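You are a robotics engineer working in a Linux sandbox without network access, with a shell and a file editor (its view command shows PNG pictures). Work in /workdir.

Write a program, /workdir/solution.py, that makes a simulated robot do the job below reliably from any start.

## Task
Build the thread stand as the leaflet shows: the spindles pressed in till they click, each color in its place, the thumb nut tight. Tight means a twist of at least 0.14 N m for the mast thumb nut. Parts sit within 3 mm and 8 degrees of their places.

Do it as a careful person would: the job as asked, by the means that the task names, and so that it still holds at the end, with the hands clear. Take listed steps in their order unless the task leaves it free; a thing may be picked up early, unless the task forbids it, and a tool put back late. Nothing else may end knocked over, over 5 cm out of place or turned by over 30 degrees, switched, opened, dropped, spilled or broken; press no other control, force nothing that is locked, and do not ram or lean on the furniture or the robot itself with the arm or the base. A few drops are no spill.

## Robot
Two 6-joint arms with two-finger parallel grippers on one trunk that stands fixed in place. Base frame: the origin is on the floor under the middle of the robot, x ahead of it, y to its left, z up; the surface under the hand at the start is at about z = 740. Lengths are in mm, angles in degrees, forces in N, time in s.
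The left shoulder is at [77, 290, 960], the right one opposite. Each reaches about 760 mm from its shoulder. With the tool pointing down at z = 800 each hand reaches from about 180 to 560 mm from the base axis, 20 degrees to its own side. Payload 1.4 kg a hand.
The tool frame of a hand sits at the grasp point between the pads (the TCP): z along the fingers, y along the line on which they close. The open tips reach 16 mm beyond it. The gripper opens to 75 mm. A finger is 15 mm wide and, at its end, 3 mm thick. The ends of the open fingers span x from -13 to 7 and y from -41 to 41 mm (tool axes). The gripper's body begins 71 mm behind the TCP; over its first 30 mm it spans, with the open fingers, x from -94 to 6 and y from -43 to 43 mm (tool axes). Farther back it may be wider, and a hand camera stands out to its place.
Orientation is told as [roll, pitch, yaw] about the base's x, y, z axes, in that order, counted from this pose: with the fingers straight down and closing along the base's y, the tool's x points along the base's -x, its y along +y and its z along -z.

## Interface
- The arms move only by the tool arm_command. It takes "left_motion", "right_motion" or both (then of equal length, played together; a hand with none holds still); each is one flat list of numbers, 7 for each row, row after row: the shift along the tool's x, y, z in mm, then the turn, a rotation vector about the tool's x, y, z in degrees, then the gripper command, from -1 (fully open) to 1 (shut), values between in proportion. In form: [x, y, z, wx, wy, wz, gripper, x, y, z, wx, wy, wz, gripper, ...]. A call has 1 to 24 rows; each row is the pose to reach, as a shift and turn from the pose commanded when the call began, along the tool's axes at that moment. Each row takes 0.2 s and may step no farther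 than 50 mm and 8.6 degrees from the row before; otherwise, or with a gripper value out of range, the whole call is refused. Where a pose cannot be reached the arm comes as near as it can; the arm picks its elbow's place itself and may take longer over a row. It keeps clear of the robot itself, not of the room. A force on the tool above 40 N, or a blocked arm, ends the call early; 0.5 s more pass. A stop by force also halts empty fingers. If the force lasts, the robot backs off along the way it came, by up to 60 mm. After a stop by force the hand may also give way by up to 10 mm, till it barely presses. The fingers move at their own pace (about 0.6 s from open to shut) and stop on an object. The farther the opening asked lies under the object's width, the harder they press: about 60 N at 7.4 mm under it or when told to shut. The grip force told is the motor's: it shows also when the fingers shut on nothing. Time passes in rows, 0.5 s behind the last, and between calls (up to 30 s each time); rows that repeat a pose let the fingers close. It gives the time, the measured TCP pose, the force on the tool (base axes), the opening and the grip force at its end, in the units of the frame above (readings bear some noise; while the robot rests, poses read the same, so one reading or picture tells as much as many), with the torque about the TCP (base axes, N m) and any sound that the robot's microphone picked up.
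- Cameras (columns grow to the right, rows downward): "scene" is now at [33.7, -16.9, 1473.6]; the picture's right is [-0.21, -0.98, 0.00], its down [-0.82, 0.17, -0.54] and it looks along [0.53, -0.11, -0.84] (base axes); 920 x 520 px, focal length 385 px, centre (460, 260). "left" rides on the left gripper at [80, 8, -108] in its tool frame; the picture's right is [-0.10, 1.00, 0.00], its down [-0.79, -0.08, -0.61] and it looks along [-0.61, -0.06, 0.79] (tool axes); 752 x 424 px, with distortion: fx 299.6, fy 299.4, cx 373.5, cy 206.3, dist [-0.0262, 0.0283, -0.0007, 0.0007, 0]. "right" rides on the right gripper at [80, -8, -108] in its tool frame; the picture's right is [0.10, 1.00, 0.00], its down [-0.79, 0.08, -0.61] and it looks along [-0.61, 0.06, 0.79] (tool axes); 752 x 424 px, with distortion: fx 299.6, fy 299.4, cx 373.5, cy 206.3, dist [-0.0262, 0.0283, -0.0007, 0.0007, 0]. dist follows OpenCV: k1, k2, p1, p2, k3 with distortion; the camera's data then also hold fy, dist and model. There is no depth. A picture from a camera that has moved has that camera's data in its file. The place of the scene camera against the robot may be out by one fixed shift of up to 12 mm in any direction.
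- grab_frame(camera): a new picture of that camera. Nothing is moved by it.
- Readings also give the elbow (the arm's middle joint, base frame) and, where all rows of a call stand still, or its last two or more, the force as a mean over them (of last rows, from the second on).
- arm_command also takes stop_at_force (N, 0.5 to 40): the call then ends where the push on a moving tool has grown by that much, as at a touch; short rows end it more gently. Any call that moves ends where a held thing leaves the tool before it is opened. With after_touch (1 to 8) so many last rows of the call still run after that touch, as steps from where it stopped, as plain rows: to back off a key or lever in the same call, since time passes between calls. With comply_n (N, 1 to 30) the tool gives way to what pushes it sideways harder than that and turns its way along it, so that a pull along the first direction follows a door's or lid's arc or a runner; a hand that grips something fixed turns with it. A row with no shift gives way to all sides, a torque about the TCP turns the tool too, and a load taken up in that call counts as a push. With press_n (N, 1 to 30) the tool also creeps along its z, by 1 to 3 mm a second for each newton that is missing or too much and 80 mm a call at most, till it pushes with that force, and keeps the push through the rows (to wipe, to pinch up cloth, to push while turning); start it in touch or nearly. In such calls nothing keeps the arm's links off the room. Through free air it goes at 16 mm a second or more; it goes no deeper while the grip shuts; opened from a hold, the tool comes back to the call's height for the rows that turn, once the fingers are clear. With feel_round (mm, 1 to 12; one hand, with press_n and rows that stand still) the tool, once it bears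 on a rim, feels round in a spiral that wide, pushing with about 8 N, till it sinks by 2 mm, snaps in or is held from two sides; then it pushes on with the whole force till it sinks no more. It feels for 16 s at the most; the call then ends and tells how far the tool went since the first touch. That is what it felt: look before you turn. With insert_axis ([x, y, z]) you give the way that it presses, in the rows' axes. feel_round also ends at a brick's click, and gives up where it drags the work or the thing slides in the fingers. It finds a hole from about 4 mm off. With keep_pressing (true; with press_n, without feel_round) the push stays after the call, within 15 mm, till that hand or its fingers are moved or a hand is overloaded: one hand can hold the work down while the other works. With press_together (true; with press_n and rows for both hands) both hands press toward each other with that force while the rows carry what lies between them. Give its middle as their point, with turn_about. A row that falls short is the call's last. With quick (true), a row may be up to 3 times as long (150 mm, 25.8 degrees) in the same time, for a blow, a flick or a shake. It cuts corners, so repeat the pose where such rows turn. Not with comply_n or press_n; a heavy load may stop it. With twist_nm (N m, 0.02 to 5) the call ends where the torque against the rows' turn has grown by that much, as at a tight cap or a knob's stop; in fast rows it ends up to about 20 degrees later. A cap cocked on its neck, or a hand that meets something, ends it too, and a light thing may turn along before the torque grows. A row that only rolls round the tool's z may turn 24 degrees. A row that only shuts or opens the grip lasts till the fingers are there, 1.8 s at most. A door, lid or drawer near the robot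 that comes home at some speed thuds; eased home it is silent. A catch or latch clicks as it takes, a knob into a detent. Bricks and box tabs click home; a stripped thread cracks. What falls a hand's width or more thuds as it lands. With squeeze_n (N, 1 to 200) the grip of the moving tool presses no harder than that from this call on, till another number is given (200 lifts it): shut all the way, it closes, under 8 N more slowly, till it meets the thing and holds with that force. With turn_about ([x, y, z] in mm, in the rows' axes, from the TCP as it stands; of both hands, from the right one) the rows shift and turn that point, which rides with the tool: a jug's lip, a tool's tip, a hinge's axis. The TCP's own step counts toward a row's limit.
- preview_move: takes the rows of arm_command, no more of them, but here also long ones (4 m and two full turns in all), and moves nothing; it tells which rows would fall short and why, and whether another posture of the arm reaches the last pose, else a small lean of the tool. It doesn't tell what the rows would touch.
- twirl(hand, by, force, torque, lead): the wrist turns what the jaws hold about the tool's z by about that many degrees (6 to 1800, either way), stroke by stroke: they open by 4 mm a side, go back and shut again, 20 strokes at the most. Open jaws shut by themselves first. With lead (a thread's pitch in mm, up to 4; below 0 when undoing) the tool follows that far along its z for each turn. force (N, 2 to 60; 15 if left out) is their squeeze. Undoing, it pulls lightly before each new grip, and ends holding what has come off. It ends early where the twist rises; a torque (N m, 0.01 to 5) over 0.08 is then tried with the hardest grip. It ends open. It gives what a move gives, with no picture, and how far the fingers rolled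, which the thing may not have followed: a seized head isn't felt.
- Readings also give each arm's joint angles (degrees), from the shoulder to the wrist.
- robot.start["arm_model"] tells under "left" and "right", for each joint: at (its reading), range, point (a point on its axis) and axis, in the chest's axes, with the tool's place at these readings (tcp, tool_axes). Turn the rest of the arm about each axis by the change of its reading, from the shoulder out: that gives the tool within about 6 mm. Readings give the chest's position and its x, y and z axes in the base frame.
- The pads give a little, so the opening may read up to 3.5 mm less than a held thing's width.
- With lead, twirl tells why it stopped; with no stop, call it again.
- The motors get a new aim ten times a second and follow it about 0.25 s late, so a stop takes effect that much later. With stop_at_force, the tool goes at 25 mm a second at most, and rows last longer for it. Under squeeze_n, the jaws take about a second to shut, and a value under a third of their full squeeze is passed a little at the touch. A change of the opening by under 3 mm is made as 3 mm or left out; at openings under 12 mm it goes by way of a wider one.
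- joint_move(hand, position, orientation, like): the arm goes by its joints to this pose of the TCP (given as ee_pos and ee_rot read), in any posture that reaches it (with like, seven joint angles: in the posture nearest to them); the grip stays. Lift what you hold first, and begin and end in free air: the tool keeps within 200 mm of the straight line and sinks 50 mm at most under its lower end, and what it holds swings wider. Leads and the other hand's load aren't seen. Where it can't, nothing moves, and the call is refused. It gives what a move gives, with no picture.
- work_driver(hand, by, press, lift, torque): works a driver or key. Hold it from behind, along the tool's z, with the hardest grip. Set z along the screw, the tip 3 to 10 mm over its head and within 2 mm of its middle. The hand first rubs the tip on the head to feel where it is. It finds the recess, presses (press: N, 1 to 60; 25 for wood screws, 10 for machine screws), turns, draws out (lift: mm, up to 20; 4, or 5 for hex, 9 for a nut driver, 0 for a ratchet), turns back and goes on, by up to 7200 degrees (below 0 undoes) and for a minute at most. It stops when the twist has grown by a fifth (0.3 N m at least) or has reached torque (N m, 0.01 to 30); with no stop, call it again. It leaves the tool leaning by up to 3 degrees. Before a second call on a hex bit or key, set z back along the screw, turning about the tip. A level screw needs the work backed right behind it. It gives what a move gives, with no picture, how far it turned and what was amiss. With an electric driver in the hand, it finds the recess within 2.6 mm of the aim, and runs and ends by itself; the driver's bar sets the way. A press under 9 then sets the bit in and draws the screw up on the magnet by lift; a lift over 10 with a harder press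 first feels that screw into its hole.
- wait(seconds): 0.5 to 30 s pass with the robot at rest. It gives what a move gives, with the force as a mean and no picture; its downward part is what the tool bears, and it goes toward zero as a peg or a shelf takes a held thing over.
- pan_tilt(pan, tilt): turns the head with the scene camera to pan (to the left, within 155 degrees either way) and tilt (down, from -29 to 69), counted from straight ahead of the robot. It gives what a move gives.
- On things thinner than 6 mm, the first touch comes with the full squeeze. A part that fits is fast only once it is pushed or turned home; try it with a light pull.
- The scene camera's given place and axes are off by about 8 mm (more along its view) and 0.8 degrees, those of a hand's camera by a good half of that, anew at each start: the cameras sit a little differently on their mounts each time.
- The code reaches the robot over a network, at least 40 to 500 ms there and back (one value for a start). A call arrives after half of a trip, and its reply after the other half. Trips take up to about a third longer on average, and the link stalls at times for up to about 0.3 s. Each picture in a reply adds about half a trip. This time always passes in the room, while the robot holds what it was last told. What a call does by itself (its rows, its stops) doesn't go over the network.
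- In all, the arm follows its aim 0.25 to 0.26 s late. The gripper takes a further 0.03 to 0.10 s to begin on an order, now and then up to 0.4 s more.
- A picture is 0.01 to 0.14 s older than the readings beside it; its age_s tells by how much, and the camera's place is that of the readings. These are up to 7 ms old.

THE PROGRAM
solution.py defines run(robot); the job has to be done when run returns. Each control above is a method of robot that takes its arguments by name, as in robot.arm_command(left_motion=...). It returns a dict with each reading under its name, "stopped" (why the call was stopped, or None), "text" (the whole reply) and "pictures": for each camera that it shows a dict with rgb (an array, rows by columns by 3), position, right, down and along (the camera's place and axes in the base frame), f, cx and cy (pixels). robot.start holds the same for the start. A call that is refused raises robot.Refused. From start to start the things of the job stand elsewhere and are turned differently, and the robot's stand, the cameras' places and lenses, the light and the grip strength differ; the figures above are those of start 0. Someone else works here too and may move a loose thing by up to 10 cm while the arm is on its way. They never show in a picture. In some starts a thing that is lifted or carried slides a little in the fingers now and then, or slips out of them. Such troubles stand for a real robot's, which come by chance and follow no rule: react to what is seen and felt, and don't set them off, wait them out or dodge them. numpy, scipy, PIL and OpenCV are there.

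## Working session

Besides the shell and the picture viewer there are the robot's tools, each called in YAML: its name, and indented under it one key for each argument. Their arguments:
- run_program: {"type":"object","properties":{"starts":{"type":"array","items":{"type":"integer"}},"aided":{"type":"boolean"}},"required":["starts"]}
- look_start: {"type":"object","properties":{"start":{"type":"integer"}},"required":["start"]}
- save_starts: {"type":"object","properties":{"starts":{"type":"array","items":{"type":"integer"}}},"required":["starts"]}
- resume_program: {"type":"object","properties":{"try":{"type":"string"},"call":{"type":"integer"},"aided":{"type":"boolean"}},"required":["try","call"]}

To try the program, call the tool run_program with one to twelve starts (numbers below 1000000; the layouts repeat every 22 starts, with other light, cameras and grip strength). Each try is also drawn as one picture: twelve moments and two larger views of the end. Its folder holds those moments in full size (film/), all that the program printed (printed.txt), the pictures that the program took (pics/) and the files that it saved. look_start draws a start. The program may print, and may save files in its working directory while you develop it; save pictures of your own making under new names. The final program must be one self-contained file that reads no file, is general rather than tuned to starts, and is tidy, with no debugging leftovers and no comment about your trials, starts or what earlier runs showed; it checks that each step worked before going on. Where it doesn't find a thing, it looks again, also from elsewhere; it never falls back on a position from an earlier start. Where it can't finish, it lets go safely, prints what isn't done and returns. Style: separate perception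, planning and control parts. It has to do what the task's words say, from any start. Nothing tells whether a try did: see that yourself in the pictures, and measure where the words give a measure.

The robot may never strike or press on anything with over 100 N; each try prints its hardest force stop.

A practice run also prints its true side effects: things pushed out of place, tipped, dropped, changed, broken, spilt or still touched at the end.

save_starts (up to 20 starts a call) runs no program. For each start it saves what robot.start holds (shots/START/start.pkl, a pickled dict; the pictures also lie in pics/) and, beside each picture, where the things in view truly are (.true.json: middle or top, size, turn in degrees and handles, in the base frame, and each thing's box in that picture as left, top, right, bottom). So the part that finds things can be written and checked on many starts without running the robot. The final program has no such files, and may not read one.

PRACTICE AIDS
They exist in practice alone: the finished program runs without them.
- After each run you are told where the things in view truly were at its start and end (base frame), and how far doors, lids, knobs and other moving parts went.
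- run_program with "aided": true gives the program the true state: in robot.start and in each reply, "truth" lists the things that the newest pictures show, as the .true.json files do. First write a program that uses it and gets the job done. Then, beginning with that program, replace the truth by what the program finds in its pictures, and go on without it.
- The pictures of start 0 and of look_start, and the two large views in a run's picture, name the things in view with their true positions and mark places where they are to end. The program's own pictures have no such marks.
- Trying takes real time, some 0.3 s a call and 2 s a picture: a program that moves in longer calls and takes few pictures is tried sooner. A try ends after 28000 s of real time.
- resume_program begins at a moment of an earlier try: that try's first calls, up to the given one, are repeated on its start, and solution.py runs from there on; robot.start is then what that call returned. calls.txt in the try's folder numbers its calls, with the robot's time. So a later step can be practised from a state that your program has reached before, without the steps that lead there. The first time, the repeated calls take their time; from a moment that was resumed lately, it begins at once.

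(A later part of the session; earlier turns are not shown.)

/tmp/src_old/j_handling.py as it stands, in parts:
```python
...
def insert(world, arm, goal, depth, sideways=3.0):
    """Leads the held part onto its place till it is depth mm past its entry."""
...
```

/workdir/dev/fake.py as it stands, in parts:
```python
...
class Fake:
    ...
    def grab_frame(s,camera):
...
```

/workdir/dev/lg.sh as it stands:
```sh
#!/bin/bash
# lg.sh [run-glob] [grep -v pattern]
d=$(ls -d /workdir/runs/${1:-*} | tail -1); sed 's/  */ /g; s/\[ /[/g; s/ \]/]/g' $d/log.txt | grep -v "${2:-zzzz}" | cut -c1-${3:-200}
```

```bash
cd /workdir && cat src/k_handling.py src/l_finding.py
```

```text
from contextlib import suppress
import numpy as np
from a_geometry import *
from c_things import *
from f_world import *
from g_planning import *
from h_control import *
from j_sight import *
from tracing import trace

# ======================================================================== control: handling the parts

HOVER = 7.0


def parking_reading(arm):
    return tool_pose((220, 430 * arm.side, 1010), 25 * arm.side)


def travel(world, arm, T):
    posture = arm.postures_for(T)
    route = arm.chain.slack(posture) > -1 and plan_route(arm, world, posture)
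    if not route:
        raise Mishap(f"the {arm.name} arm has no free way")
    arm.follow(route)


def park(world, arm):
    if norm(place_of(arm.reading) - place_of(parking_reading(arm))) > 20:
        travel(world, arm, arm.calibration.true_pose(parking_reading(arm)))


def other_arm(world, arm):
    return next(other for other in world.arms if other is not arm)


def post_lookout(world, arms, target, **wishes):
    """Sends the arm that is best placed for it to look at the target. Gives that arm, or None."""
    plans = [plan for arm in arms for plan in plan_lookout(arm, world, target, **wishes)]
    for cost, arm, tool in sorted(plans, key=lambda plan: plan[0])[:30:3]:
        route = plan_route(arm, world, arm.postures_for(tool))
        trace("lookout", arm, cost, tool, route)
        if route:
            arm.follow(route)
            return arm
    return None


def rock_flat(arm, grip):
    """Rocks the fingers on a bar that they hold by its corners, pressing it on its support, till it lies flat on the pads."""
    for angle in (4, 7, 10):
        if arm.opening > grip.width + 1:
            turns = np.outer(angle * np.sin(np.linspace(0, 2 * np.pi, 13)), arm.aim[:3, 1])
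            arm.must_play(np.r_[arm.loaded(nudged(arm.aim, np.c_[0 * turns, turns]), -4 * Z), [arm.aim]])
            trace("note", "rocked", angle, arm.opening)


def take(world, part, transfer, rise=LIFT):
    """Grips the part as planned and lifts it."""
    arm, grip, planned = transfer.arm, transfer.grip, part.middle
    park(world, other_arm(world, arm))
    arm.release_opening = opening_for(part.kind, grip)
    arm.open_to(arm.release_opening)
    travel(world, arm, backed(part.T @ transfer.tool_on_part, BACK_OFF))
    for distance in (18, 3):
        if not see_lying(world, arm, part) or norm(part.middle - planned) > 14:
            part.doubt = 12.0
            arm.glide(backed(arm.tool, 30))
            raise Mishap(f"the {part.name} isn't where it was")
        arm.glide(backed(part.T @ transfer.tool_on_part, distance), pace=5.0)
    tool = part.T @ transfer.tool_on_part
    arm.settle(tool, across=1.0, along=1.2)
    arm.close(part.kind.squeeze)
    trace("closed", arm, part, tool)
    if grip.twist:
        rock_flat(arm, grip)
    if not grip.fits(arm.opening):
        part.doubt = 8.0
        part.shunned.append(grip)
        arm.open_to(arm.release_opening)
        arm.glide(backed(tool, BACK_OFF))
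        raise Mishap(f"the fingers missed the {part.name}")
    off = difference(inverse(arm.tool) @ tool, np.eye(4)) * (1, 0, 1, 0, 1, 0)
    arm.hold(part, nudged(np.eye(4), off) @ inverse(grip.holding))
    arm.shift(rise * Z, pace=5.0)
    if transfer.final:
        see_held(world, arm)
        check_grip(arm)


def shove(world, part, plan):
    """Moves the part along its support with the shut fingertips."""
    arm, way, planned = plan.arm, plan.way, part.middle
    trace("drag", part, arm, plan.tool, way)
    park(world, other_arm(world, arm))
    arm.open_to(PINCH_OPENING)
    travel(world, arm, shifted(plan.tool, LIFT * Z))
    if not see_lying(world, arm, part) or norm(part.middle - planned) > 8:
        part.doubt = 12.0
        raise Mishap(f"the {part.name} isn't where it was")
    tool = shifted(plan.tool, part.middle - planned)
    arm.close(10)
    arm.glide(shifted(tool, 5 * Z), pace=5.0)
    arm.settle(shifted(tool, 4 * Z), across=1.0, along=2.0)
    start = shifted(arm.aim, (place_of(tool - arm.tool)[2] - plan.load / 2) * Z)
    shifts = np.outer(np.r_[0, 0, 0, eased(norm(way) / 4), 1], way @ axes_of(arm.calibration.robot_base))
    forces = -plan.load * np.outer(np.minimum(np.arange(len(shifts)) / 2, 1), Z)
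    arm.must_play(arm.loaded(shifted(start, shifts), forces))
    trace("slid", arm, shifted(tool, way))
    arm.glide(shifted(arm.tool, LIFT * Z), pace=5.0)
    arm.open_to(PINCH_OPENING)
    part.suspect(shifted(part.T, way))


def check_grip(arm):
    if arm.has_slid:
        raise Mishap(f"the {arm.held.name} has slid in the fingers")


def let_go(arm):
    """Opens the fingers round what they hold, and backs off."""
    arm.relax()
    arm.held = None
    arm.open_to(arm.release_opening)
    arm.glide(backed(arm.tool, BACK_OFF), pace=6.0)


def height_over(goal, T):
    return (place_of(T) - place_of(goal)) @ axis_of(goal)


def raised(goal, height):
    return shifted(goal, height * axis_of(goal))


def carry_over(world, arm, goal, rise):
    """Brings the held part to rise mm over the goal, turned as suits the arm."""
    goal = plan_placing(arm, world, goal, rise)
    if goal is None:
        raise Mishap(f"the {arm.held.name} lies badly in the hand")
    travel(world, arm, raised(goal, rise) @ inverse(arm.in_hand))


def set_down(world, arm, goal):
    """Puts the held part down on a level support."""
    part = arm.held
    goal = plan_placing(arm, world, goal, LIFT)
    if goal is None:
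        raise Mishap(f"the {part.name} lies badly in the hand")
    travel(world, arm, shifted(goal, LIFT * Z) @ inverse(arm.in_hand))
    with suppress(Mishap):
        see_held(world, arm)
    goal = part.kind.like(goal, part.T)
    arm.glide(shifted(goal, HOVER * Z) @ inverse(arm.in_hand), pace=5.0)
    arm.settle(shifted(goal, 5 * Z), across=2.0)
    arm.shift(-9 * Z, pace=2.0)
    let_go(arm)
    part.doubt = 8.0
    trace("set_down", part)


def put_aside(world, arm, is_urgent=True):
    """Puts the held part down at a free spot. Unless that is urgent, it is kept if it can't be laid at rest."""
    goal = plan_parting(arm, world, is_urgent)
    if goal is not None:
        set_down(world, arm, goal)
    elif is_urgent:
        raise Mishap(f"the {arm.held.name} can't be put down")


def withdraw(world, arm):
    """Takes the hand, and what it holds, clear of whatever it is near."""
    solids = [(BASE, world.base), (BOARD, np.eye(4)), (TABLE_TOP, np.eye(4)), *world.occluders(arm.held)]

    def room(shape, T):
        return min(shape.gaps(T[None], *solid)[0] for solid in solids)

    if arm.held:
        rise = next((rise for rise in range(0, 90, 5) if room(arm.held.shape, shifted(arm.held.T, rise * Z)) > 5), 0)
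        if rise:
            arm.glide(shifted(arm.tool, rise * Z), pace=4.0)
    elif room(arm.shape, arm.tool) < 10:
        arm.open_to(max(arm.opening, arm.release_opening))
        arm.glide(backed(arm.tool, BACK_OFF), pace=6.0)
from contextlib import suppress
import numpy as np
from k_handling import *
from tracing import trace

# ======================================================================== control: looking for things

HEAD_POSES = ((0, 55), (18, 48), (-18, 48), (0, 42), (0, 65))


def survey_room(link, world):
    """Finds the board, the base and what stands about, and reads the leaflet. Gives the cones' colours in their order."""
    for pan, tilt in HEAD_POSES:
        link.call("pan_tilt", pan=pan, tilt=tilt)
        view = link.view("scene")
        board = find_board(view)
        leaflet = board and read_leaflet(view.at(board[1]))
        if leaflet:
            break
    else:
        raise Mishap("the parts board and the leaflet don't show")
    (robot_base, camera), (colours, sheet) = board, leaflet
    for arm in world.arms:
        arm.calibration = Calibration(arm.chain, robot_base, arm.posture)
        arm.update()
    world.head = Head(link, camera)
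    world.fixtures = [(TRUNK, robot_base), (BEYOND_TABLE, np.eye(4))]
    world.clutter = [(shape, np.eye(4)) for shape in (sheet, *Survey(view.at(camera), world).clutter())]
    return colours


def free_arms(world):
    return [arm for arm in world.arms if not arm.held]


def clear_view(world):
    """A picture from the head with the free arms out of the way."""
    for arm in free_arms(world):
        park(world, arm)
    return world.head.view()


def find_stand(world, view):
    """Follows the base to where the head's picture shows it, if it has moved. Tells whether it shows."""
    T = find_base(view, world)
    if T is not None and (np.abs(difference(T, world.base)) > (2.5, 2.5, 2.5, 1.5, 1.5, 1.5)).any():
        world.move_base(T)
    return T is not None


def calibrate(world, arm):
    """Finds where the hand's camera sits and how the arm's readings are off, by looking at the base."""
    mount, good_looks = None, 0
    for x, y, elevation, distance in ((0, 0, 60, 290), (0, 60, 40, 225), (30, 130, 70, 225), (0, 0, 45, 360), (0, 40, 70, 290)):
        if post_lookout(world, [arm], apply(world.base, (x, y * arm.side, 10)), elevation=elevation, distance=distance):
            if mount is None:
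                mount = find_camera_mount(arm.link.view(arm.name), arm.side, arm.opening)
                arm.mount = arm.mount if mount is None else mount
            good_looks += see_stand(world, arm)
        if good_looks == 3:
            return park(world, arm)
    raise Mishap(f"the {arm.name} hand's camera doesn't show the base")


def locate(world, part):
    """Takes a close look at a part whose place is roughly known, and more from elsewhere if in doubt.

    Tells whether it is there.
    """
    recognition = Recognition(world, part)
    for _ in range(3):
        sights = [part.middle - view.eye for view in recognition.views]
        arm = post_lookout(world, free_arms(world), part.middle, subjects=[part], sights=sights)
        if arm is None:
            break
        recognition.add(placed_view(world, arm))
        if recognition.is_sure:
            part.T, part.level, part.doubt = recognition.best.T, recognition.best.is_level, 2.0
            return True
        if recognition.is_hopeless:
            break
    return False


def leads(world, part):
    """Rough poses at which a lost part may lie: by what is new to the head's camera, by all it shows, then by the hands'."""
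    view, last = clear_view(world), part.lost_at
    find_stand(world, view)
    if part.backdrop:
        yield from Survey(view, world, part.backdrop).spots(part)[:3]
    yield from Survey(view, world).spots(part)[:3]
    targets = np.array([(0, 0, 0), (140, 0, 0), (-170, 0, 0), *zip(*grid((-120, 120), (-200, 200), 0)), (-40, 380, 0), (-40, -380, 0)])
    for target in [last * (1, 1, 0), *targets[np.argsort(norm(targets - last))]]:
        arm = post_lookout(world, free_arms(world), target * 1.0, distance=290.0)
        if arm:
            yield from Survey(placed_view(world, arm), world).spots(part)[:2]


def search_for(world, part):
    """Looks all over the table for a part that isn't where it was thought to be."""
    part.lose()
    tried = 2 * part.dead_ends
    for T in leads(world, part):
        middle = apply(T, part.shape.middle)
        if sum(norm(middle - other) < 10 + part.shape.radius / 3 for other in tried) < 1 + (len(tried) > 8):
            tried.append(middle)
            part.suspect(T)
            if locate(world, part):
                return
            part.T = None
    raise Mishap(f"the {part.name} doesn't show anywhere")


def spot_parts(world, view):
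    """Gives each part that has no pose yet a rough one, by the head's picture."""
    survey = Survey(view, world)
    for part in world.parts:
        part.backdrop = Snapshot(view)
        if part.T is None:
            part.suspect(next(iter(survey.spots(part)), None))


def make_sure_of(world, part):
    if part.T is None or part.doubt > 2 and not locate(world, part):
        search_for(world, part)


def bring_within_reach(world, part):
    """Makes sure where the part lies, and draws it nearer while it is too far out for a good grip."""
    make_sure_of(world, part)
    for _ in range(3):
        plan = is_far_out(world, part) and plan_drag(world, part)
        if not plan:
            break
        shove(world, part, plan)
        make_sure_of(world, part)


def take_stock(world, *without):
    """Looks over the table from the head, and finds again what has been moved."""
    view = clear_view(world)
    if not find_stand(world, view) and not (post_lookout(world, world.arms[:1], place_of(world.base), distance=290.0)
                                            and see_stand(world, world.arms[0])):
        raise Mishap("the base doesn't show")
    loose = world.placed(*world.seated, *without)
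    for part in loose:
        if seems_moved(view, part):
            trace("note", "moved?", part.name)
            part.doubt = 12.0
    for part in loose:
        with suppress(Mishap):
            make_sure_of(world, part)
            part.backdrop = Snapshot(view)
    return view


def is_found_in_place(world, part, place):
    """Whether a part that was last known to be close to its place sits in it, by a good look from both hands."""
    target = apply(world.pose_of(place), part.shape.middle)
    if norm((part.whereabouts - target)[:2]) > 30:
        return False
    arms, sights = [], []
    for arm in world.arms:
        if post_lookout(world, [arm], target, subjects=[part, place.host], sights=sights, elevation=40.0):
            arms.append(arm)
            sights.append(target - place_of(arm.tool @ arm.mount))
    return sits_in_place(world, arms, part, place)


def unseen_parts(world):
    """The seated parts that don't show in their places from any side, but for those that the cones cover."""
    unseen = [part for part in world.seated if part.kind not in (SPINDLE, HOLDER)]
    for arm, height in ((arm, height) for height in (60, 160, 10) for arm in world.arms):
        target = apply(world.base, (20, 30 * arm.side, height))
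        if unseen and post_lookout(world, [arm], target, subjects=world.seated, elevation=35.0, distance=225.0):
            shown = seen_in_place(world, arm)
            unseen = [part for part in unseen if part not in shown]
            park(world, arm)
    return unseen
```

```bash
cd /workdir && cat src/j_sight.py && awk 'length>125 {print FILENAME": "FNR": "length}' src/*.py | wc -l; awk 'length>132 {print FILENAME": "FNR": "length}' src/*.py; cat dev/ed.py
```

```text
import numpy as np
from a_geometry import *
from c_things import *
from d_fitting import *
from e_calibration import *
from f_world import *
from i_survey import *
from tracing import trace

# ======================================================================== perception: the parts in the hands' cameras

FOUND = 0.33  # the least share of a part's edges that must show where they should
BLURS = (4, 2, 1.2, 0.8)


def likeliest(view, starts, reach, others, count):
    """The bodies and their twists that match the picture best when slid by up to reach mm."""
    scored = []
    for body, twists in starts:
        freedom = body.freedoms[0]
        score, twists = search(view, [body], twists, freedom, reach * view.scale(freedom.pivot), others)
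        scored.append((score, body, twists))
    return best_of(scored, count)


class Sighting:
    """Pictures from the arms' cameras, placed by the board, the base and what sits on it. Parts can be fitted in."""

    def __init__(self, world, *arms):
        self.world, self.views, self.hands, self.twists = world, [], {}, {}
        self.base = Body(BASE, world.base, Freedom(place_of(world.base), world.base_covariance))
        self.parts = {}
        for part in world.seated:
            self.parts[part] = self.seated_body(part, part.place, part.kind.slack)
        self.landmarks = [Body(BOARD, np.eye(4)), self.base, *self.parts.values()]
        for arm in arms:
            self.add(arm)

    def seated_body(self, part, place, slack):
        host = self.parts[place.host] if place.host else self.base
        T = host.T @ place.offset
        return Body(part.shape, T, Freedom(place_of(T), scatter(*slack)), *host.freedoms)

    @property
    def bodies(self):
        return list(dict.fromkeys([*self.landmarks, *self.parts.values()]))

    def add(self, arm):
        """Takes a picture with the arm's camera, and places it by the landmarks that show in it."""
        view = arm.view()
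        view.occluders = self.world.grippers(arm)
        fit = self._anchor(arm, view)
        if fit.support() < 0.4 and len(fit.matches()) > 150:
            arm.calibration.loosen()
            fit = self._anchor(arm, view)
        holds = fit.support() > 0.3 and len(fit.matches()) > 50
        view.ignored = [body for body in self.landmarks if not holds or fit.support(body) < 0.25]
        if holds:
            self.twists = {**self.twists, **fit.twists}
        self.views.append(view)
        trace("anchor", self, arm, view, fit)

    def _anchor(self, arm, view):
        self.hands[arm] = Freedom(place_of(arm.tool), arm.calibration.spread())
        view.freedoms = [self.hands[arm]]
        skews = [{self.parts[bar].freedoms[0]: np.r_[0, 0, 0, 0, 0, angle]} for bar in self.world.bars for angle in (-4, -2, 2, 4)]
        return anchor(view, self.landmarks, self.world.occluders(*self.world.seated), skews)

    def _others(self, part):
        landmarks = [(body.shape, displaced(body.T, body.freedoms, self.twists)) for body in self.landmarks]
        return self.world.occluders(part, *self.parts) + landmarks

    def find(self, part, guesses, reach, trials=2):
        """Fits the part in, if a view shows it within reach mm of one of the guesses (a body and its twist)."""
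        others = self._others(part)
        starts = [(body, {**self.twists, body.freedoms[0]: twist}) for body, twist in guesses]
        for view in self.views:
            body, fit = max(((body, Fit([view], [body], twists, others, BLURS, 2.0, only=body.freedoms[:1]))
                             for body, twists in [starts[0], *likeliest(view, starts, reach, others, trials)]),
                            key=lambda pair: pair[1].merit)
            trace("find", self, part, body, fit)
            if fit.support() > FOUND:
                self.parts[part], self.twists = body, fit.twists
                return True
        return False

    def fit(self, twists):
        return Fit(self.views, self.bodies, twists, self.world.occluders(*self.parts), (*BLURS, 0.6), 2.5)

    def conclude(self):
        """Fits everything together, and updates the world and the arms' calibration by it."""
        world, fit = self.world, self.fit(self.twists)
        world.base, world.base_covariance = fit.pose(self.base), fit.covariance(self.base.freedoms[0])
        for part, body in self.parts.items():
            part.T = fit.pose(body)
        for bar in world.bars:
            bar.place.offset = pose(turn_about(Z, world.skew_of(bar)), place_of(bar.place.offset))
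        for arm, freedom in self.hands.items():
            if arm.held in self.parts:
                arm.in_hand = inverse(nudged(arm.tool, fit.twists.get(freedom, np.zeros(6)))) @ arm.held.T
            arm.calibration.learn(fit.twists.get(freedom, np.zeros(6)), fit.covariance(freedom))
            arm.update()
        trace("conclude", self, fit)
        return fit


class HeldSighting(Sighting):
    """Pictures of the part in an arm's hand: from that hand's camera, and then from the other's.

    sights are the lines of sight along which both the part and the stand show.
    """

    def __init__(self, world, arm):
        super().__init__(world, arm)
        self.arm, self.part, self.sights = arm, arm.held, []
        pivot, axes, wobble = place_of(arm.tool), axes_of(arm.tool), self.part.kind.wobble
        body = self._body(arm.tool @ arm.as_gripped, (1.5, 0.6, 1.5), (wobble, 5, wobble))
        known, closing = twist_about(pivot, self.part.T, body.T), axes[:, 1]
        self.turns = [np.r_[0, 0, 0, closing * angle] for angle in sorted(steps(16, 4), key=abs)]
        self.has_moved = not self.find(self.part, [(body, known + each) for each in self.turns], 8)
        if self.has_moved:
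            down = unit(closing * closing[2] - Z)
            poses = [pivoted(shifted(self.part.T, drop * down), turn_about(closing, angle), pivot)
                     for drop in (0, 10, 20) for angle in sorted(steps(48, 6), key=abs)]
            if not self.find(self.part, [(self._body(T, (4, 1, 4), (2 * wobble, 5, 2 * wobble)), np.zeros(6)) for T in poses], 10, 5):
                raise Mishap(f"the {self.part.name} doesn't show in the hand")
        self.body = self.parts[self.part]

    def _body(self, T, shift, angle):
        tool = self.arm.tool
        return Body(self.part.shape, T, Freedom(place_of(tool), scatter(shift, angle, axes_of(tool))), self.hands[self.arm])

    def conclude(self):
        """Also notes if a part that could be stood up and taken anew has slid far in the fingers."""
        arm, fit = self.arm, super().conclude()
        arm.has_slid |= self.part.kind.stands and norm(place_of(inverse(arm.in_hand) - inverse(arm.as_gripped))) > 10
        if self.has_moved:
            arm.as_gripped = arm.in_hand
        return fit

    def add_side_view(self, helper):
        self.add(helper)
        view, fit, slide = self.views[-1], self.fit(self.twists), self.body.freedoms[0]
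        if not self.sights or fit.support(self.body, view) < 0.4:
            reach, others = 9 * view.scale(self.part.middle), self._others(self.part)
            scored = [search(view, [self.body], {**self.twists, slide: self.twists[slide] + each}, self.hands[self.arm], reach, others)
                      for each in self.turns]
            fit = max([fit, *map(self.fit, best_of(scored, 2))], key=lambda fit: fit.merit)
        self.twists = fit.twists
        self.sights = [place_of(self.part.T) - view.eye for view in self.views if fit.support(self.body, view) > 0.25
                       and len(fit.matches(view=view)) > len(fit.matches(self.body, view)) + 60]

    @property
    def doubt(self):
        """Within about how many mm the part's place over the stand is known."""
        information = np.eye(3) / 3 ** 2
        for sight in self.sights:
            information += (np.eye(3) - np.outer(unit(sight), unit(sight))) * (600 / norm(sight)) ** 2
        return np.sqrt(np.linalg.eigvalsh(np.linalg.inv(information)[:2, :2]).max())


def lying_body(shape, T, level, doubt, turn_doubt):
    spreads = ((doubt, doubt, 0.4), (0.2, 0.2, turn_doubt)) if level else ((doubt, doubt, 2.0), turn_doubt + 2)
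    return Body(shape, T, Freedom(apply(T, shape.middle), scatter(*spreads)))


def attitudes(world, part):
    """The poses in which a part that was spotted may lie, in groups; each after whether it is level."""
    kind, middle = part.kind, part.middle
    ground = (*middle[:2], world.level_at(middle))
    low = (*middle[:2], min(world.level_at(middle + 0.7 * part.shape.radius * out) for out in heading(np.arange(8) * 45)))
    groups = [(part.level, [part.T])]
    if min(kind.rests):
        flat = min(kind.rests)
        for turns in bearing(axis_of(part.T)) + (steps(88, 4) if kind is SPINDLE else steps(12, 3)) + [[0], [180]]:
            groups.append((True, [kind.resting(ground, flat, azimuth) for azimuth in turns]))
            groups += [(False, [kind.resting(low, flat + slope, azimuth) for azimuth in turns]) for slope in (-25, -10, 10, 25)]
    elif not kind.round:
        for turns in bearing(part.T[:3, 0]) + steps(12, 4) + [[0], [180]]:
            groups += [(True, [kind.resting(ground, tilt, azimuth) for azimuth in turns]) for tilt in (0, 180)]
            groups += [(False, [kind.resting(ground, tilt, azimuth) for azimuth in turns]) for tilt in (-12, 12)]
    else:
        groups += [(True, [kind.resting(ground, tilt, 0)]) for tilt in ((0,) if kind is BOBBIN else (0, 180))]
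        for half in (0, 180):
            groups.append((True, [kind.resting(ground, max(kind.rests), azimuth) for azimuth in range(half, half + 180, 8)]))
            for tilt in range(16, 90 if kind is BOBBIN else 130, 16):
                turns = np.arange(half, half + 180, 16 / np.sin(np.radians(tilt)))
                groups.append((False, [kind.resting(low, tilt, azimuth) for azimuth in turns]))
    return groups


class Candidate:
    """A way in which a spotted part may lie, fitted to all the pictures of it."""

    def __init__(self, world, part, views, body, twists, is_level):
        others = world.occluders(part) + [(BASE, world.base)]
        fit = Fit(views, [body], twists, others, BLURS, 2.0)
        self.body, self.twists, self.is_level, self.T = body, fit.twists, is_level, fit.pose(body)
        self.middle, self.supports = apply(self.T, part.shape.middle), [fit.support(view=view) for view in views]
        self.is_missed = any(len(fit.matches(view=view)) > 50 and fit.support(view=view) < 0.15 for view in views)
        solids = [(BASE, world.base), *world.clutter, *((other.shape, other.T) for other in world.placed(part) if other.doubt <= 2)]
        has_room = min(shape.distance(apply(inverse(T), self.middle)) for shape, T in solids) > 2
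        self.colours = [colour_match(view.at(displaced(view.camera, view.freedoms, fit.twists)), part, self.T, others)
                        for view in views if shows_colour(view, part, self.T)]
        is_plausible = has_room and max(self.colours, default=1) > 0.4
        weight = (1.15 if is_level else 1) * np.exp(-(norm(self.middle - part.middle) / (35 + part.shape.radius / 2)) ** 2)
        self.evidence = is_plausible * weight * max((fit.matches() - 0.2).sum() - 0.3 * fit.values @ fit.values, 0)


class Recognition:
    """Finds out how a part that was only spotted lies, by pictures from more and more sides."""

    def __init__(self, world, part):
        self.world, self.part, self.views, self.candidates = world, part, [], []

    def add(self, view):
        world, part = self.world, self.part
        others = world.occluders(part) + [(BASE, world.base)]
        starts = [(candidate.body, candidate.twists, candidate.is_level) for candidate in self.candidates[:8]]
        for is_level, poses in attitudes(world, part):
            spreads = scatter((12, 12, 0.6), (0.3, 0.3, 5)) if is_level else scatter((12, 12, 4), 8)
            guesses = [(Body(part.shape, T, Freedom(apply(T, part.shape.middle), spreads)), {}) for T in poses]
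            (body, twists), = likeliest(view, guesses, 10 + part.shape.radius / 2, others, 1)
            starts.append((body, Fit([view], [body], twists, others, BLURS, 2.0, only=body.freedoms).twists, is_level))
        self.views.append(view)
        self.candidates = sorted((Candidate(world, part, self.views, *start) for start in starts), key=lambda each: -each.evidence)
        trace("recognise", self)

    @property
    def best(self):
        return self.candidates[0]

    @property
    def lead(self):
        """By what share the best candidate is ahead of those that truly differ from it."""
        best, widest = self.best, 160 if self.part.kind is BOBBIN else 181
        rivals = [each.evidence for each in self.candidates
                  if 20 < angle_between(axis_of(each.T), axis_of(best.T)) < widest or norm(each.middle - best.middle) > 8]
        return (best.evidence - max(rivals, default=0)) / max(best.evidence, 1)

    @property
    def is_sure(self):
        best = self.best
        is_slender = self.part.shape.radius > 40  # any long edge in the room matches much of such a part
        if best.is_missed or not best.colours or best.evidence < max(len(self.views) * (30 if is_slender or self.lead > 0.45 else 47), 52):
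            return False
        if len(self.views) == 1:
            return best.is_level and best.supports[0] > 0.48 and self.lead > 0.2
        support = sorted(best.supports)[-2]
        return support > 0.38 and self.lead > (0.27 if is_slender and support < 0.52 else 0.08 if len(self.views) == 2 else 0.02)

    @property
    def is_hopeless(self):
        return not self.best.evidence or max(self.best.supports) < 0.2 + 0.1 * len(self.views)


def placed_view(world, arm):
    """A new picture from the arm's camera, at its true pose as far as that can be told."""
    sighting = Sighting(world, arm)
    sighting.conclude()
    view = sighting.views[0].at(arm.tool @ arm.mount)
    view.freedoms = [Freedom(place_of(arm.tool), arm.calibration.spread())]
    return view


def see_lying(world, arm, part):
    """Corrects the pose of a loose part by a new picture. Tells whether it is still there."""
    sighting = Sighting(world, arm)
    found = sighting.find(part, [(lying_body(part.shape, part.T, part.level, part.doubt + 1, 2), np.zeros(6))], part.doubt + 8)
    sighting.conclude()
    if found:
        part.doubt = 2.0
    return found


def see_held(world, arm):
    """Corrects how the part lies in the arm's hand."""
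    HeldSighting(world, arm).conclude()


def sits_in_place(world, arms, part, place):
    """Whether the part shows in its place about as well as anywhere above it. Where it shows, its pose is corrected."""
    sighting = Sighting(world, *arms)
    loose, home = (sighting.seated_body(part, place, slack) for slack in (((2, 2, 8), 3), ((0.7, 0.7, 0.7), 2)))
    guesses = [(loose, np.r_[0, 0, height, 0, 0, 0]) for height in np.arange(0, part.kind.entry + 1, 4)]
    if not sighting.find(part, guesses, 3):
        return False
    fit = sighting.conclude()
    part.level, part.doubt = False, 2.0
    others = world.occluders(part) + [(BASE, world.base)]
    at_home = Fit(sighting.views, [home], fit.twists, others, BLURS[1:], 2.5, only=home.freedoms[:1])
    miss = difference(part.T, world.pose_of(place))
    trace("note", "seated", part.name, miss, fit.support(loose), at_home.support(), difference(at_home.pose(home), world.pose_of(place)))
    return norm(miss[:2]) < 3 and norm(miss[3:5]) < 7 and (abs(miss[2]) < 2 or at_home.support() > fit.support(loose) - 0.06)


def seen_in_place(world, arm):
    """The seated parts that show in their places in a new picture."""
    sighting = Sighting(world, arm)
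    fit = sighting.conclude()
    trace("note", "shown", [(part.name, round(fit.support(body), 2)) for part, body in sighting.parts.items()])
    return [part for part, body in sighting.parts.items() if fit.support(body) > 0.25]


def see_stand(world, arm, part=None):
    """Updates the arm's calibration and the stand's pose. Tells whether the seated part, or the base, shows."""
    sighting = Sighting(world, arm)
    return sighting.conclude().support(sighting.parts[part] if part else sighting.base) > FOUND
35
src/c_things.py: 253: 135
src/g_planning.py: 353: 135
src/i_survey.py: 62: 134
src/j_sight.py: 125: 134
src/j_sight.py: 146: 135
src/j_sight.py: 245: 139
src/j_sight.py: 293: 137
src/l_finding.py: 92: 135
src/m_fitting_in.py: 17: 133
def P(p): return p if '/' in p else f'/workdir/src/{p}.py'
def sub(path,old,new,count=1):
    path=P(path);s=open(path).read();assert old in s,(path,old);open(path,'w').write(s.replace(old,new,count))
def between(path,a,b,new):
    path=P(path);s=open(path).read();i=s.index(a);j=s.index(b,i) if b else len(s);open(path,'w').write(s[:i]+new+s[j:])
```

```bash
cd /workdir && dev/lg.sh "041_start87" "look" 190 | awk -F'[# ]' '$2>355 && $2<400' | head -60; echo ......; dev/lg.sh "041_start87" "look" 190 | awk -F'[# ]' '$2>465 && $2<500' | head -30
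```

```text
#359 base 0.7290743986169929 [-4.98 -1.61 0. 0. 0. -3.16]
#359 PLAN cone holder [201. 264. 10.] left final=True cost 3.6 az-13 tilt47 lean-4 hold az0 tilt65 lean0 to [-31. -0. 22.]
#363 fit cone holder [79] 0.75/165 [0.1 -0.2 -0.1 0.1 -0.6 -0.] err[0.3 0.4 1.] tilt 18.2/19 base [-5.4 -1.4 -3.]
#365 fit cone holder [80] 0.58/183 [1.6 -0.7 -0.1 -0.6 -1.9 0.2] err[1.9 -0.3 0.9] tilt 16.3/19 base [-5.4 -1.4 -3.]
#372 closed cone holder w 20.8 g 18.8 off [-0. -0.7 -0.1 0.1 -0. -0.1]
#374 fit cone holder [81] 0.74/135 [-0.5 0.1 -0.1 0.7 3.9 -0.3] err[0.9 0. 0.3] tilt 20.8/20 base [-5.4 -1.4 -3.]
#374 MISHAP the cone holder lies badly in the hand @ carry_over < line_up < enter < put_in < install
#375 base 0.7143246901893702 [-5.01 -1.6 0. -0. -0. -3.21]
#375 MISHAP the cone holder lies badly in the hand @ carry_over < line_up < enter < put_in < install
#376 base 0.7201305334857464 [-4.99 -1.61 0. -0. -0. -3.21]
#379 fit cone holder [82] 0.68/135 [-0.7 0. 0. -0. 3.8 0.] err[2.1 -0.3 -0.6] tilt 28.3/28 base [-5.4 -1.4 -3.]
#385 set_down cone holder err[-2.3 -1.8 7.1] tilt 27.8/0
#387 base 0.7272788900719006 [-5.05 -1.61 0. 0. 0. -3.16]
#389 recognise cone holder [83] sup [0.64] lvl True lead 0.75 ev 118 SURE [-36. 430. 3.] err[0.8 0.2 0.2] tilt 0.1/0
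#389 PLAN cone holder [-36. 430. 3.] left final=True cost 1.3 az10 tilt40 lean-0 hold az0 tilt40 lean0 to [-31. -0. 22.]
#393 fit cone holder [84] 0.67/200 [0.3 -0.1 -0.1 -0. -0. 0.] err[1.1 0. 0.1] tilt 0.1/0 base [-5.4 -1.4 -3.]
#395 fit cone holder [85] 0.70/207 [1.4 -0.2 0.1 0. -0.1 0.] err[2.5 -0.2 0.2] tilt 0.1/0 base [-5.4 -1.4 -3.]
#399 closed cone holder w 20.5 g 17.8 off [0.9 0.4 0.3 0.1 0.1 -0.1]
......
#467 fit red cone [102] 0.70/220 [0.4 -0.1 0.1 0. -0. 0.] err[0.2 -0.1 0.3] tilt 96.3/96 base [-5.2 -1.5 -3.]
#469 fit red cone [103] 0.69/234 [-0.2 0. -0. 0. -0. -0.] err[-0. -0.1 0.3] tilt 96.3/96 base [-5.1 -1.5 -3.]
#473 closed red cone w 40.3 g 22.8 off [-0.7 -0. -0.9 -0.2 0.1 -0.1]
#475 ! arm_command stopped in row 4 (right hand): the held thing left the tool; the commanded pose is now the measured one
#477 MISHAP the red cone slipped out of the right hand @ check_hold < play < must_play < follow < travel < set_down < fetch < install
#479 base 0.7113339490544148 [-4.92 -1.72 0. 0. 0. -2.97]
#480 base 0.7080766610787947 [-4.98 -1.72 0. 0. 0. -2.98]
#481 base 0.7092645472481951 [-4.94 -1.73 0. 0. 0. -2.97]
#483 recognise red cone [104] sup [0.7] lvl True lead 0.71 ev 113 SURE [-121. -195. 8.] err[-0.6 -0.2 0.2] tilt 96.3/96
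#483 PLAN red cone [-121. -195. 8.] right final=False cost 21.1 az81 tilt20 lean-4 hold az-30 tilt95 lean80 to [-25. -299. 22.]
#486 fit red cone [105] 0.63/202 [0.5 -0.2 -0. -0. -0. -0.4] err[-0.1 -0.4 0.2] tilt 96.3/96 base [-5.1 -1.5 -3.]
#488 fit red cone [106] 0.55/209 [-0. 0.2 -0.1 -0. -0. -0.2] err[-0.1 -0.2 0.2] tilt 96.3/96 base [-5.1 -1.5 -3.]
#492 closed red cone w 58.9 g 24.8 off [-0.9 0.5 0.1 0. 0. -0.1]
#497 fit red cone [107] 0.68/98 [-0.8 0.4 0.5 3.4 0.4 5.6] err[-0.7 0.1 0.1] tilt 93.2/93 base [-5.1 -1.5 -3.]
```

```bash
cd /workdir && dev/lg.sh "041_start87" "look" 170 | grep -n "base \[" | awk '{s=$0; sub(/.*base \[/,"",s); if (s!=p) print; p=s}' | head -20; ls runs | tail -12; ls runs/041_start87* | head -20
```

```text
18:#62 fit cone holder [17] 0.66/218 [1.1 0.9 -0. 0. -0. -0.] err[2. 2.4 0.3] tilt 0.1/0 base [0.1 0.1 0.]
25:#84 fit cone holder [21] 0.63/140 [0.2 -0.1 0.3 -0.2 -1.3 -0.] err[-0.1 -0.7 1.3] tilt 0.8/1 base [0.1 0.2 0.]
31:#100 fit bobbin [23] 0.61/68 [-0.5 0.7 -0. 0. 0. 0.] err[0.2 1.3 -0.1] tilt 0.1/0 base [-4.2 -0.4 -2.3]
32:#102 fit bobbin [24] 0.48/67 [0.4 0.3 0. 0. 0. 0.] err[0.6 1.5 -0.1] tilt 0.1/0 base [-4.3 -0.4 -2.3]
34:#107 fit bobbin [25] 0.60/92 [0.4 -0.4 0.2 3.4 1. -0.1] err[0. 0.9 -0.3] tilt 3.6/1 base [-4.2 -0.6 -2.4]
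35:#113 fit bobbin [26, 27] 0.59/93 0.43/43 [0.7 0.2 0.5 -0.6 1.1 0.] err[0.7 1. 0.2] tilt 4.8/4 base [-4.1 -1. -2.4]
43:#128 fit bobbin [30, 31] 0.65/111 0.65/87 [0.2 0.1 0.7 0.3 -2.3 0.] err[0.6 0.4 0.5] tilt 2.3/0 base [-4. -1.1 -2.5]
48:#137 fit mast [32] 0.72/187 [0.6 1.1 -0. 0. 0. -0.2] err[0.6 1.6 -0.] tilt 90.0/90 base [-4. -1. -2.5]
49:#139 fit mast [33] 0.72/177 [0.2 -0. 0. 0. 0. 0.2] err[0.8 1.6 -0.] tilt 90.1/90 base [-4. -0.9 -2.5]
52:#150 fit mast [34] 0.72/52 [-0.2 0. 0.3 -1.7 0.9 -1.2] err[1.7 -0.4 -2.] tilt 88.7/89 base [-4. -0.8 -2.5]
53:#155 fit mast [35, 36] 0.60/52 0.68/123 [-1.6 0.1 -0.2 0.2 -1.5 -0.6] err[-0.3 -0.1 0.8] tilt 1.6/2 base [-4. -0.9 -2.5]
61:#176 fit mast [41, 42] 0.74/174 0.78/106 [-0.1 0.4 -0.9 0.1 0. -0.9] err[0.1 0.2 0.1] tilt 0.1/0 base [-3.8 -1.3 -2.5]
66:#185 fit spindle [43] 0.81/132 [0. 0.2 0.2 0. 0. 0.] err[0.1 0.2 0.8] tilt 0.0/0 base [-3.8 -1.2 -2.5]
67:#187 fit spindle [44] 0.77/141 [-0.2 0.2 0. 0. 0. -0.] err[-0.1 0.3 0.8] tilt 0.1/0 base [-3.8 -1.1 -2.5]
69:#192 fit spindle [45] 0.68/117 [-0.3 0.2 -0.5 0. 0.4 0.] err[-0.4 0.5 1.2] tilt 0.8/0 base [-3.8 -1. -2.5]
70:#198 fit spindle [46, 47] 0.61/117 0.49/73 [-0.2 0.2 -0.9 0. 0. 0.] err[-0.1 -0.1 0.2] tilt 0.8/1 base [-4. -1. -2.5]
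73:#204 fit spindle [48, 49] 0.60/117 0.50/73 [-0.1 -0.1 -0.9 0.3 0.1 -0.] err[-0.2 0.1 0.8] tilt 0.5/0 base [-4. -0.9 -2.5]
80:#217 fit spindle [50, 51] 0.60/116 0.63/94 [-0.1 -0.2 0.2 0.1 -0. 0.] err[0.2 0.1 0.9] tilt 0.1/0 base [-4. -0.8 -2.5]
85:#225 fit spindle [52] 0.75/136 [0. 0.3 0.2 0. 0. -0.] err[0.1 0.3 0.8] tilt 0.0/0 base [-3.9 -0.7 -2.5]
86:#227 fit spindle [53] 0.72/143 [-0.4 0.3 0.1 -0.1 0.1 0.] err[-0.3 0.5 0.9] tilt 0.1/0 base [-3.9 -0.6 -2.5]
040_start13
040_start17
040_start3
040_start8
041_start80
041_start81
041_start83
041_start86
041_start87
041_start88
041_start89
041_start94
calls.txt
cp_128.pkl
cp_176.pkl
cp_217.pkl
cp_252.pkl
cp_303.pkl
cp_354.pkl
cp_374.pkl
cp_375.pkl
cp_419.pkl
cp_459.pkl
cp_477.pkl
cp_53.pkl
cp_533.pkl
cp_594.pkl
cp_628.pkl
cp_681.pkl
cp_715.pkl
cp_789.pkl
film
```

View /workdir/start0/pics/000_scene.png

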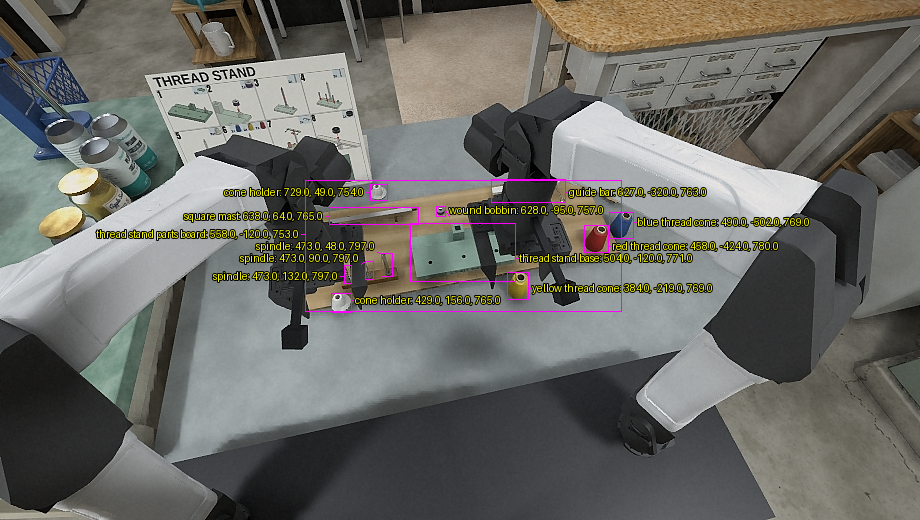

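```bash
cd /workdir && dev/lg.sh "041_start87" "zzzz" 200 | awk -F'[# ]' '$2>52 && $2<102' | head -60; sed -n 84,100p runs/041_start87/calls.txt | cut -c1-200
```

```text
#53 look 16 r sup 0.74/53 ign 1 tw [-1.2 -1.2 -0.2 0. 0. -0.3]
#53 recognise blue cone [16] sup [0.81] lvl True lead 0.65 ev 172 SURE [-40. -407. 20.] err[0.6 -0.6 -0.] tilt 0.1/0
#53 STEP ready clock 125.8 real 157 cpu 31
#58 base 0.7659820647215935 [0.24 -0.16 0. 0. 0. -0.15]
#58 DRAG cone holder [244. -63. 3.] right az13 tilt58 lean15 [-36. -48. -0.]
#62 look 17 r sup 0.36/9 ign 2 tw [-0.3 -0.1 -0.8 -0. 0. 0.]
#62 fit cone holder [17] 0.66/218 [1.1 0.9 -0. 0. -0. -0.] err[2. 2.4 0.3] tilt 0.1/0 base [0.1 0.1 0.]
#67 slid off[-3.4 2.3 -11.6 -0.4 0.9 -0.3] push[-3. -0.7 0.7] F[1.5 0.9 2.] w0.0
#69 lookout r cost 1.4 az 10 tilt 45 [162. -119. 102.] legs 1
#71 look 18 r sup 0.63/48 ign 2 tw [-0. -0. -0.1 -0.1 0. 0.]
#71 recognise cone holder [18] sup [0.71] lvl True lead 0.80 ev 83 SURE [223. -86. 3.] err[-0.2 3. 0.3] tilt 0.2/0
#71 PLAN cone holder [223. -86. 3.] right final=False cost 2.3 az30 tilt50 lean-0 hold az0 tilt50 lean0 to [-10. -272. 0.]
#74 look 19 r sup 0.63/69 ign 1 tw [-0.2 -0.1 -0.1 -0.1 -0. 0.1]
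#74 fit cone holder [19] 0.73/183 [1.6 -0.1 0. 0. -0. 0.] err[1.3 3. 0.4] tilt 0.2/0 base [0.1 0.1 0.]
#76 look 20 r sup 0.64/61 ign 1 tw [-0.4 -0.1 -0.5 -0. 0. -0.]
#76 fit cone holder [20] 0.69/79 [-1. 0.5 -0. -0. 0. -0.] err[0.4 3.5 0.4] tilt 0.2/0 base [0.1 0.1 0.]
#80 closed cone holder w 20.8 g 18.2 off [1. 0.7 0.3 0.1 -0.3 0.]
#84 look 21 r sup 0.57/128 0.52/208 ign 0 tw [-1.9 -1. 0.5 0.2 0.1 -0.2]
#84 fit cone holder [21] 0.63/140 [0.2 -0.1 0.3 -0.2 -1.3 -0.] err[-0.1 -0.7 1.3] tilt 0.8/1 base [0.1 0.2 0.]
#90 set_down cone holder err[0.2 0.3 1.2] tilt 0.8/0
#93 base 0.7425253963777144 [-3.92 -1.57 -0. -0. 0. -2.48]
#93 moved? cone holder
#93 lookout r cost 0.5 az -6 tilt 15 [24. -276. 86.] legs 1
#95 look 22 r sup 0.72/76 0.74/179 ign 0 tw [0. -0.9 0.2 0. 0. -0.1]
#95 recognise cone holder [22] sup [0.69] lvl True lead 0.78 ev 137 SURE [-4. -273. 15.] err[0.1 0.4 1.1] tilt 0.8/0
#95 PLAN bobbin [-143. -126. -5.] right final=True cost 2.5 az100 tilt10 lean-0 hold az0 tilt10 lean0 to [31. -81. 22.]
#100 look 23 r sup 0.51/78 0.77/399 ign 0 tw [-0.8 0.7 0.2 0. -0.2 -0.]
#100 fit bobbin [23] 0.61/68 [-0.5 0.7 -0. 0. 0. 0.] err[0.2 1.3 -0.1] tilt 0.1/0 base [-4.2 -0.4 -2.3]
84 205.4 s grab_frame
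85 208.4 s arm_command
86 209.8 s arm_command
87 212.3 s arm_command
88 213.7 s arm_command
89 214.8 s arm_command
90 218.4 s arm_command
91 221.6 s arm_command
92 223.9 s arm_command
93 224.2 s grab_frame
94 229.8 s arm_command
95 230.0 s grab_frame
96 233.4 s arm_command
97 237.3 s arm_command
98 240.8 s arm_command
99 243.5 s arm_command
100 243.8 s grab_frame
```

```bash
cd /workdir && cat > solution.py <<'EOF'
import sys
sys.path.insert(0,'/workdir/dev')
import ed
def run(robot):
    r=robot.grab_frame(camera="scene")
    for t in r["truth"] if isinstance(r["truth"],list) else r["truth"].get("things",r["truth"]):
        if "base" in str(t): print(t)
    print(robot.start["text"][:900])
EOF
```

```text
(no output)
```

resume_program:
  try: "041_start87"
  call: 88
  aided: true

```text
start 87: the program ran to its end; ended at 214 s after 1 calls; force stops 0; side effects: wj holder2 is still touched; picture: runs/042_start87/film.png
truly, at the start (base frame, mm): cone holder middle [705.0, 193.0, 760.0], turned 0.0 degrees; red thread cone middle [371.0, -291.0, 759.0], turned 69.0 degrees; cone holder middle [561.0, 269.0, 765.0], turned -134.0 degrees; yellow thread cone middle [380.0, -228.0, 759.0], turned 74.0 degrees; cone holder middle [748.0, -134.0, 754.0], turned 38.0 degrees; blue thread cone middle [464.0, -476.0, 769.0], turned 166.0 degrees; square mast middle [638.0, 114.0, 765.0], turned 46.0 degrees; guide bar middle [627.0, -270.0, 763.0], turned -90.0 degrees; wound bobbin middle [361.0, -197.0, 746.0], turned -42.0 degrees; spindle middle [473.0, 182.0, 797.0], turned -90.0 degrees; spindle middle [473.0, 140.0, 797.0], turned -90.0 degrees; spindle middle [473.0, 98.0, 797.0], turned -90.0 degrees; mast thumb nut middle [383.0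, 19.0, 747.0], turned -62.0 degrees; thread stand base middle [504.0, -70.0, 771.0], turned -90.0 degrees; thread stand parts board middle [558.0, -70.0, 753.0], turned -90.0 degrees; yellow t-shirt middle [660.0, -556.0, 768.0], its own corners (two of the hem, then the upper outer ends) [[597.0, -538.0, 742.0], [625.0, -625.0, 742.0], [656.0, -652.0, 741.0], [616.0, -474.0, 741.0]], the middle of its top edge [759.0, -577.0, 742.0], 20% lying open
truly, at the end (base frame, mm): cone holder middle [705.0, 193.0, 760.0], turned 0.0 degrees; red thread cone middle [371.0, -291.0, 759.0], turned 69.0 degrees; cone holder middle [561.0, 269.0, 765.0], turned -134.0 degrees; yellow thread cone middle [380.0, -228.0, 759.0], turned 74.0 degrees; cone holder middle [500.0, -343.0, 766.0], turned 8.0 degrees; blue thread cone middle [464.0, -476.0, 769.0], turned 166.0 degrees; square mast middle [638.0, 114.0, 765.0], turned 44.0 degrees; guide bar middle [627.0, -270.0, 763.0], turned -90.0 degrees; wound bobbin middle [361.0, -197.0, 746.0], turned -42.0 degrees; spindle middle [473.0, 182.0, 797.0], turned -90.0 degrees; spindle middle [473.0, 140.0, 797.0], turned -90.0 degrees; spindle middle [473.0, 98.0, 797.0], turned -90.0 degrees; mast thumb nut middle [383.0, 19.0, 747.0], turned -62.0 degrees; yellow t-shirt middle [660.0, -556.0, 768.0], its own corners (two of the hem, then the upper outer ends) [[597.0, -538.0, 742.0], [625.0, -625.0, 742.0], [656.0, -652.0, 741.0], [616.0, -474.0, 741.0]], the middle of its top edge [759.0, -577.0, 742.0], 20% lying open; thread stand base middle [500.0, -71.0, 771.0], turned -93.0 degrees; thread stand parts board middle [558.0, -70.0, 753.0], turned -90.0 degrees
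{'name': 'thread stand base', 'centre': [500.0, -71.0, 771.0], 'size': [220.0, 113.0, 40.0], 'yaw': -93.0, 'tilt': 0, 'foot_top_z': [751.0, 791.0]}
clock: 213.7
left_ee_pos: [221.2, 430.2, 1009.5]
left_ee_rot: [-0.1, 0.1, 24.7]
left_ft_force: [0.1, -0.1, -1.3]
left_ft_torque: [0.02, -0.01, -0.01]
left_grip_width: 74.9
left_grip_force: 0.1
left_joint angles: [-36.5, -4.4, 0.0, 102.1, 82.4, 89.9, -11.8]
left_elbow: [60.0, 299.9, 1223.1]
right_ee_pos: [497.2, -342.9, 770.7]
right_ee_rot: [1.1, -49.5, -1.6]
right_ft_force: [0.5, 0.2, -0.4]
right_ft_torque: [0.01, -0.02, -0.01]
right_grip_width: 20.8
right_grip_force: 17.7
right_joint angles: [-7.3, 33.1, 0.0, 131.8, -34.2, 84.6, -3.7]
right_elbow: [223.1, -321.1, 1181.0]
right joints allow a turn about the tool's z of: [120.0, -110.0]
chest position: [-0.0, 0.1, 960.0]
chest axes: [[1.0, 0.0, 0.0], [0.0, 1.0, 0.0], [0.0, 0.0, 1.0]]
head pan, tilt: [0.0, 55.1]
```

resume_program:
  try: "041_start87"
  call: 70
  aided: true

```text
start 87: the program ran to its end; ended at 177 s after 1 calls; force stops 0; side effects: none; picture: runs/043_start87/film.png
truly, at the start (base frame, mm): cone holder middle [705.0, 193.0, 760.0], turned 0.0 degrees; red thread cone middle [371.0, -291.0, 759.0], turned 69.0 degrees; cone holder middle [561.0, 269.0, 765.0], turned -134.0 degrees; yellow thread cone middle [380.0, -228.0, 759.0], turned 74.0 degrees; cone holder middle [748.0, -134.0, 754.0], turned 38.0 degrees; blue thread cone middle [464.0, -476.0, 769.0], turned 166.0 degrees; square mast middle [638.0, 114.0, 765.0], turned 46.0 degrees; guide bar middle [627.0, -270.0, 763.0], turned -90.0 degrees; wound bobbin middle [361.0, -197.0, 746.0], turned -42.0 degrees; spindle middle [473.0, 182.0, 797.0],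 turned -90.0 degrees; spindle middle [473.0, 140.0, 797.0], turned -90.0 degrees; spindle middle [473.0, 98.0, 797.0], turned -90.0 degrees; mast thumb nut middle [383.0, 19.0, 747.0], turned -62.0 degrees; thread stand base middle [504.0, -70.0, 771.0], turned -90.0 degrees; thread stand parts board middle [558.0, -70.0, 753.0], turned -90.0 degrees; yellow t-shirt middle [660.0, -556.0, 768.0], its own corners (two of the hem, then the upper outer ends) [[597.0, -538.0, 742.0], [625.0, -625.0, 742.0], [656.0, -652.0, 741.0], [616.0, -474.0, 741.0]], the middle of its top edge [759.0, -577.0, 742.0], 20% lying open
truly, at the end (base frame, mm): cone holder middle [705.0, 193.0, 760.0], turned 0.0 degrees; red thread cone middle [371.0, -291.0, 759.0], turned 69.0 degrees; cone holder middle [561.0, 269.0, 765.0], turned -134.0 degrees; yellow thread cone middle [380.0, -228.0, 759.0], turned 74.0 degrees; cone holder middle [728.0, -159.0, 754.0], turned 38.0 degrees; square mast middle [638.0, 114.0, 765.0], turned 45.0 degrees; guide bar middle [627.0, -270.0, 763.0], turned -90.0 degrees; wound bobbin middle [361.0, -197.0, 746.0], turned -42.0 degrees; spindle middle [473.0, 182.0, 797.0], turned -90.0 degrees; spindle middle [473.0, 140.0, 797.0], turned -90.0 degrees; spindle middle [473.0, 98.0, 797.0], turned -90.0 degrees; mast thumb nut middle [383.0, 19.0, 747.0], turned -62.0 degrees; thread stand parts board middle [558.0, -70.0, 753.0], turned -90.0 degrees; thread stand base middle [500.0, -71.0, 771.0], turned -93.0 degrees; jar sealer middle [365.0, 730.0, 970.0], turned 0.0 degrees; yellow t-shirt middle [660.0, -556.0, 768.0], its own corners (two of the hem, then the upper outer ends) [[597.0, -538.0, 742.0], [625.0, -625.0, 742.0], [656.0, -652.0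, 741.0], [616.0, -474.0, 741.0]], the middle of its top edge [759.0, -577.0, 742.0], 20% lying open
{'name': 'thread stand base', 'centre': [500.0, -71.0, 771.0], 'size': [220.0, 113.0, 40.0], 'yaw': -93.0, 'tilt': 0, 'foot_top_z': [751.0, 791.0]}
clock: 176.2
left_ee_pos: [221.2, 430.2, 1009.5]
left_ee_rot: [-0.1, 0.1, 24.7]
left_ft_force: [0.1, -0.1, -1.3]
left_ft_torque: [0.02, -0.01, -0.01]
left_grip_width: 74.9
left_grip_force: 0.1
left_joint angles: [-36.5, -4.4, 0.0, 102.1, 82.4, 89.9, -11.8]
left_elbow: [60.0, 299.9, 1223.1]
right_ee_pos: [666.4, -192.3, 844.6]
right_ee_rot: [1.2, -44.6, 8.0]
right_ft_force: [-3.8, -0.4, -0.5]
right_ft_torque: [-0.01, -0.05, 0.0]
right_grip_width: 24.0
right_grip_force: 0.1
right_joint angles: [10.0, 54.6, 0.0, 64.4, 16.4, 90.1, 1.4]
right_elbow: [292.1, -259.1, 1113.0]
right joints allow a turn about the tool's z of: [120.0, -120.0]
chest position: [-0.0, 0.1, 960.0]
chest axes: [[1.0, 0.0, 0.0], [0.0, 1.0, 0.0], [0.0, 0.0, 1.0]]
head pan, tilt: [0.0, 55.1]
```

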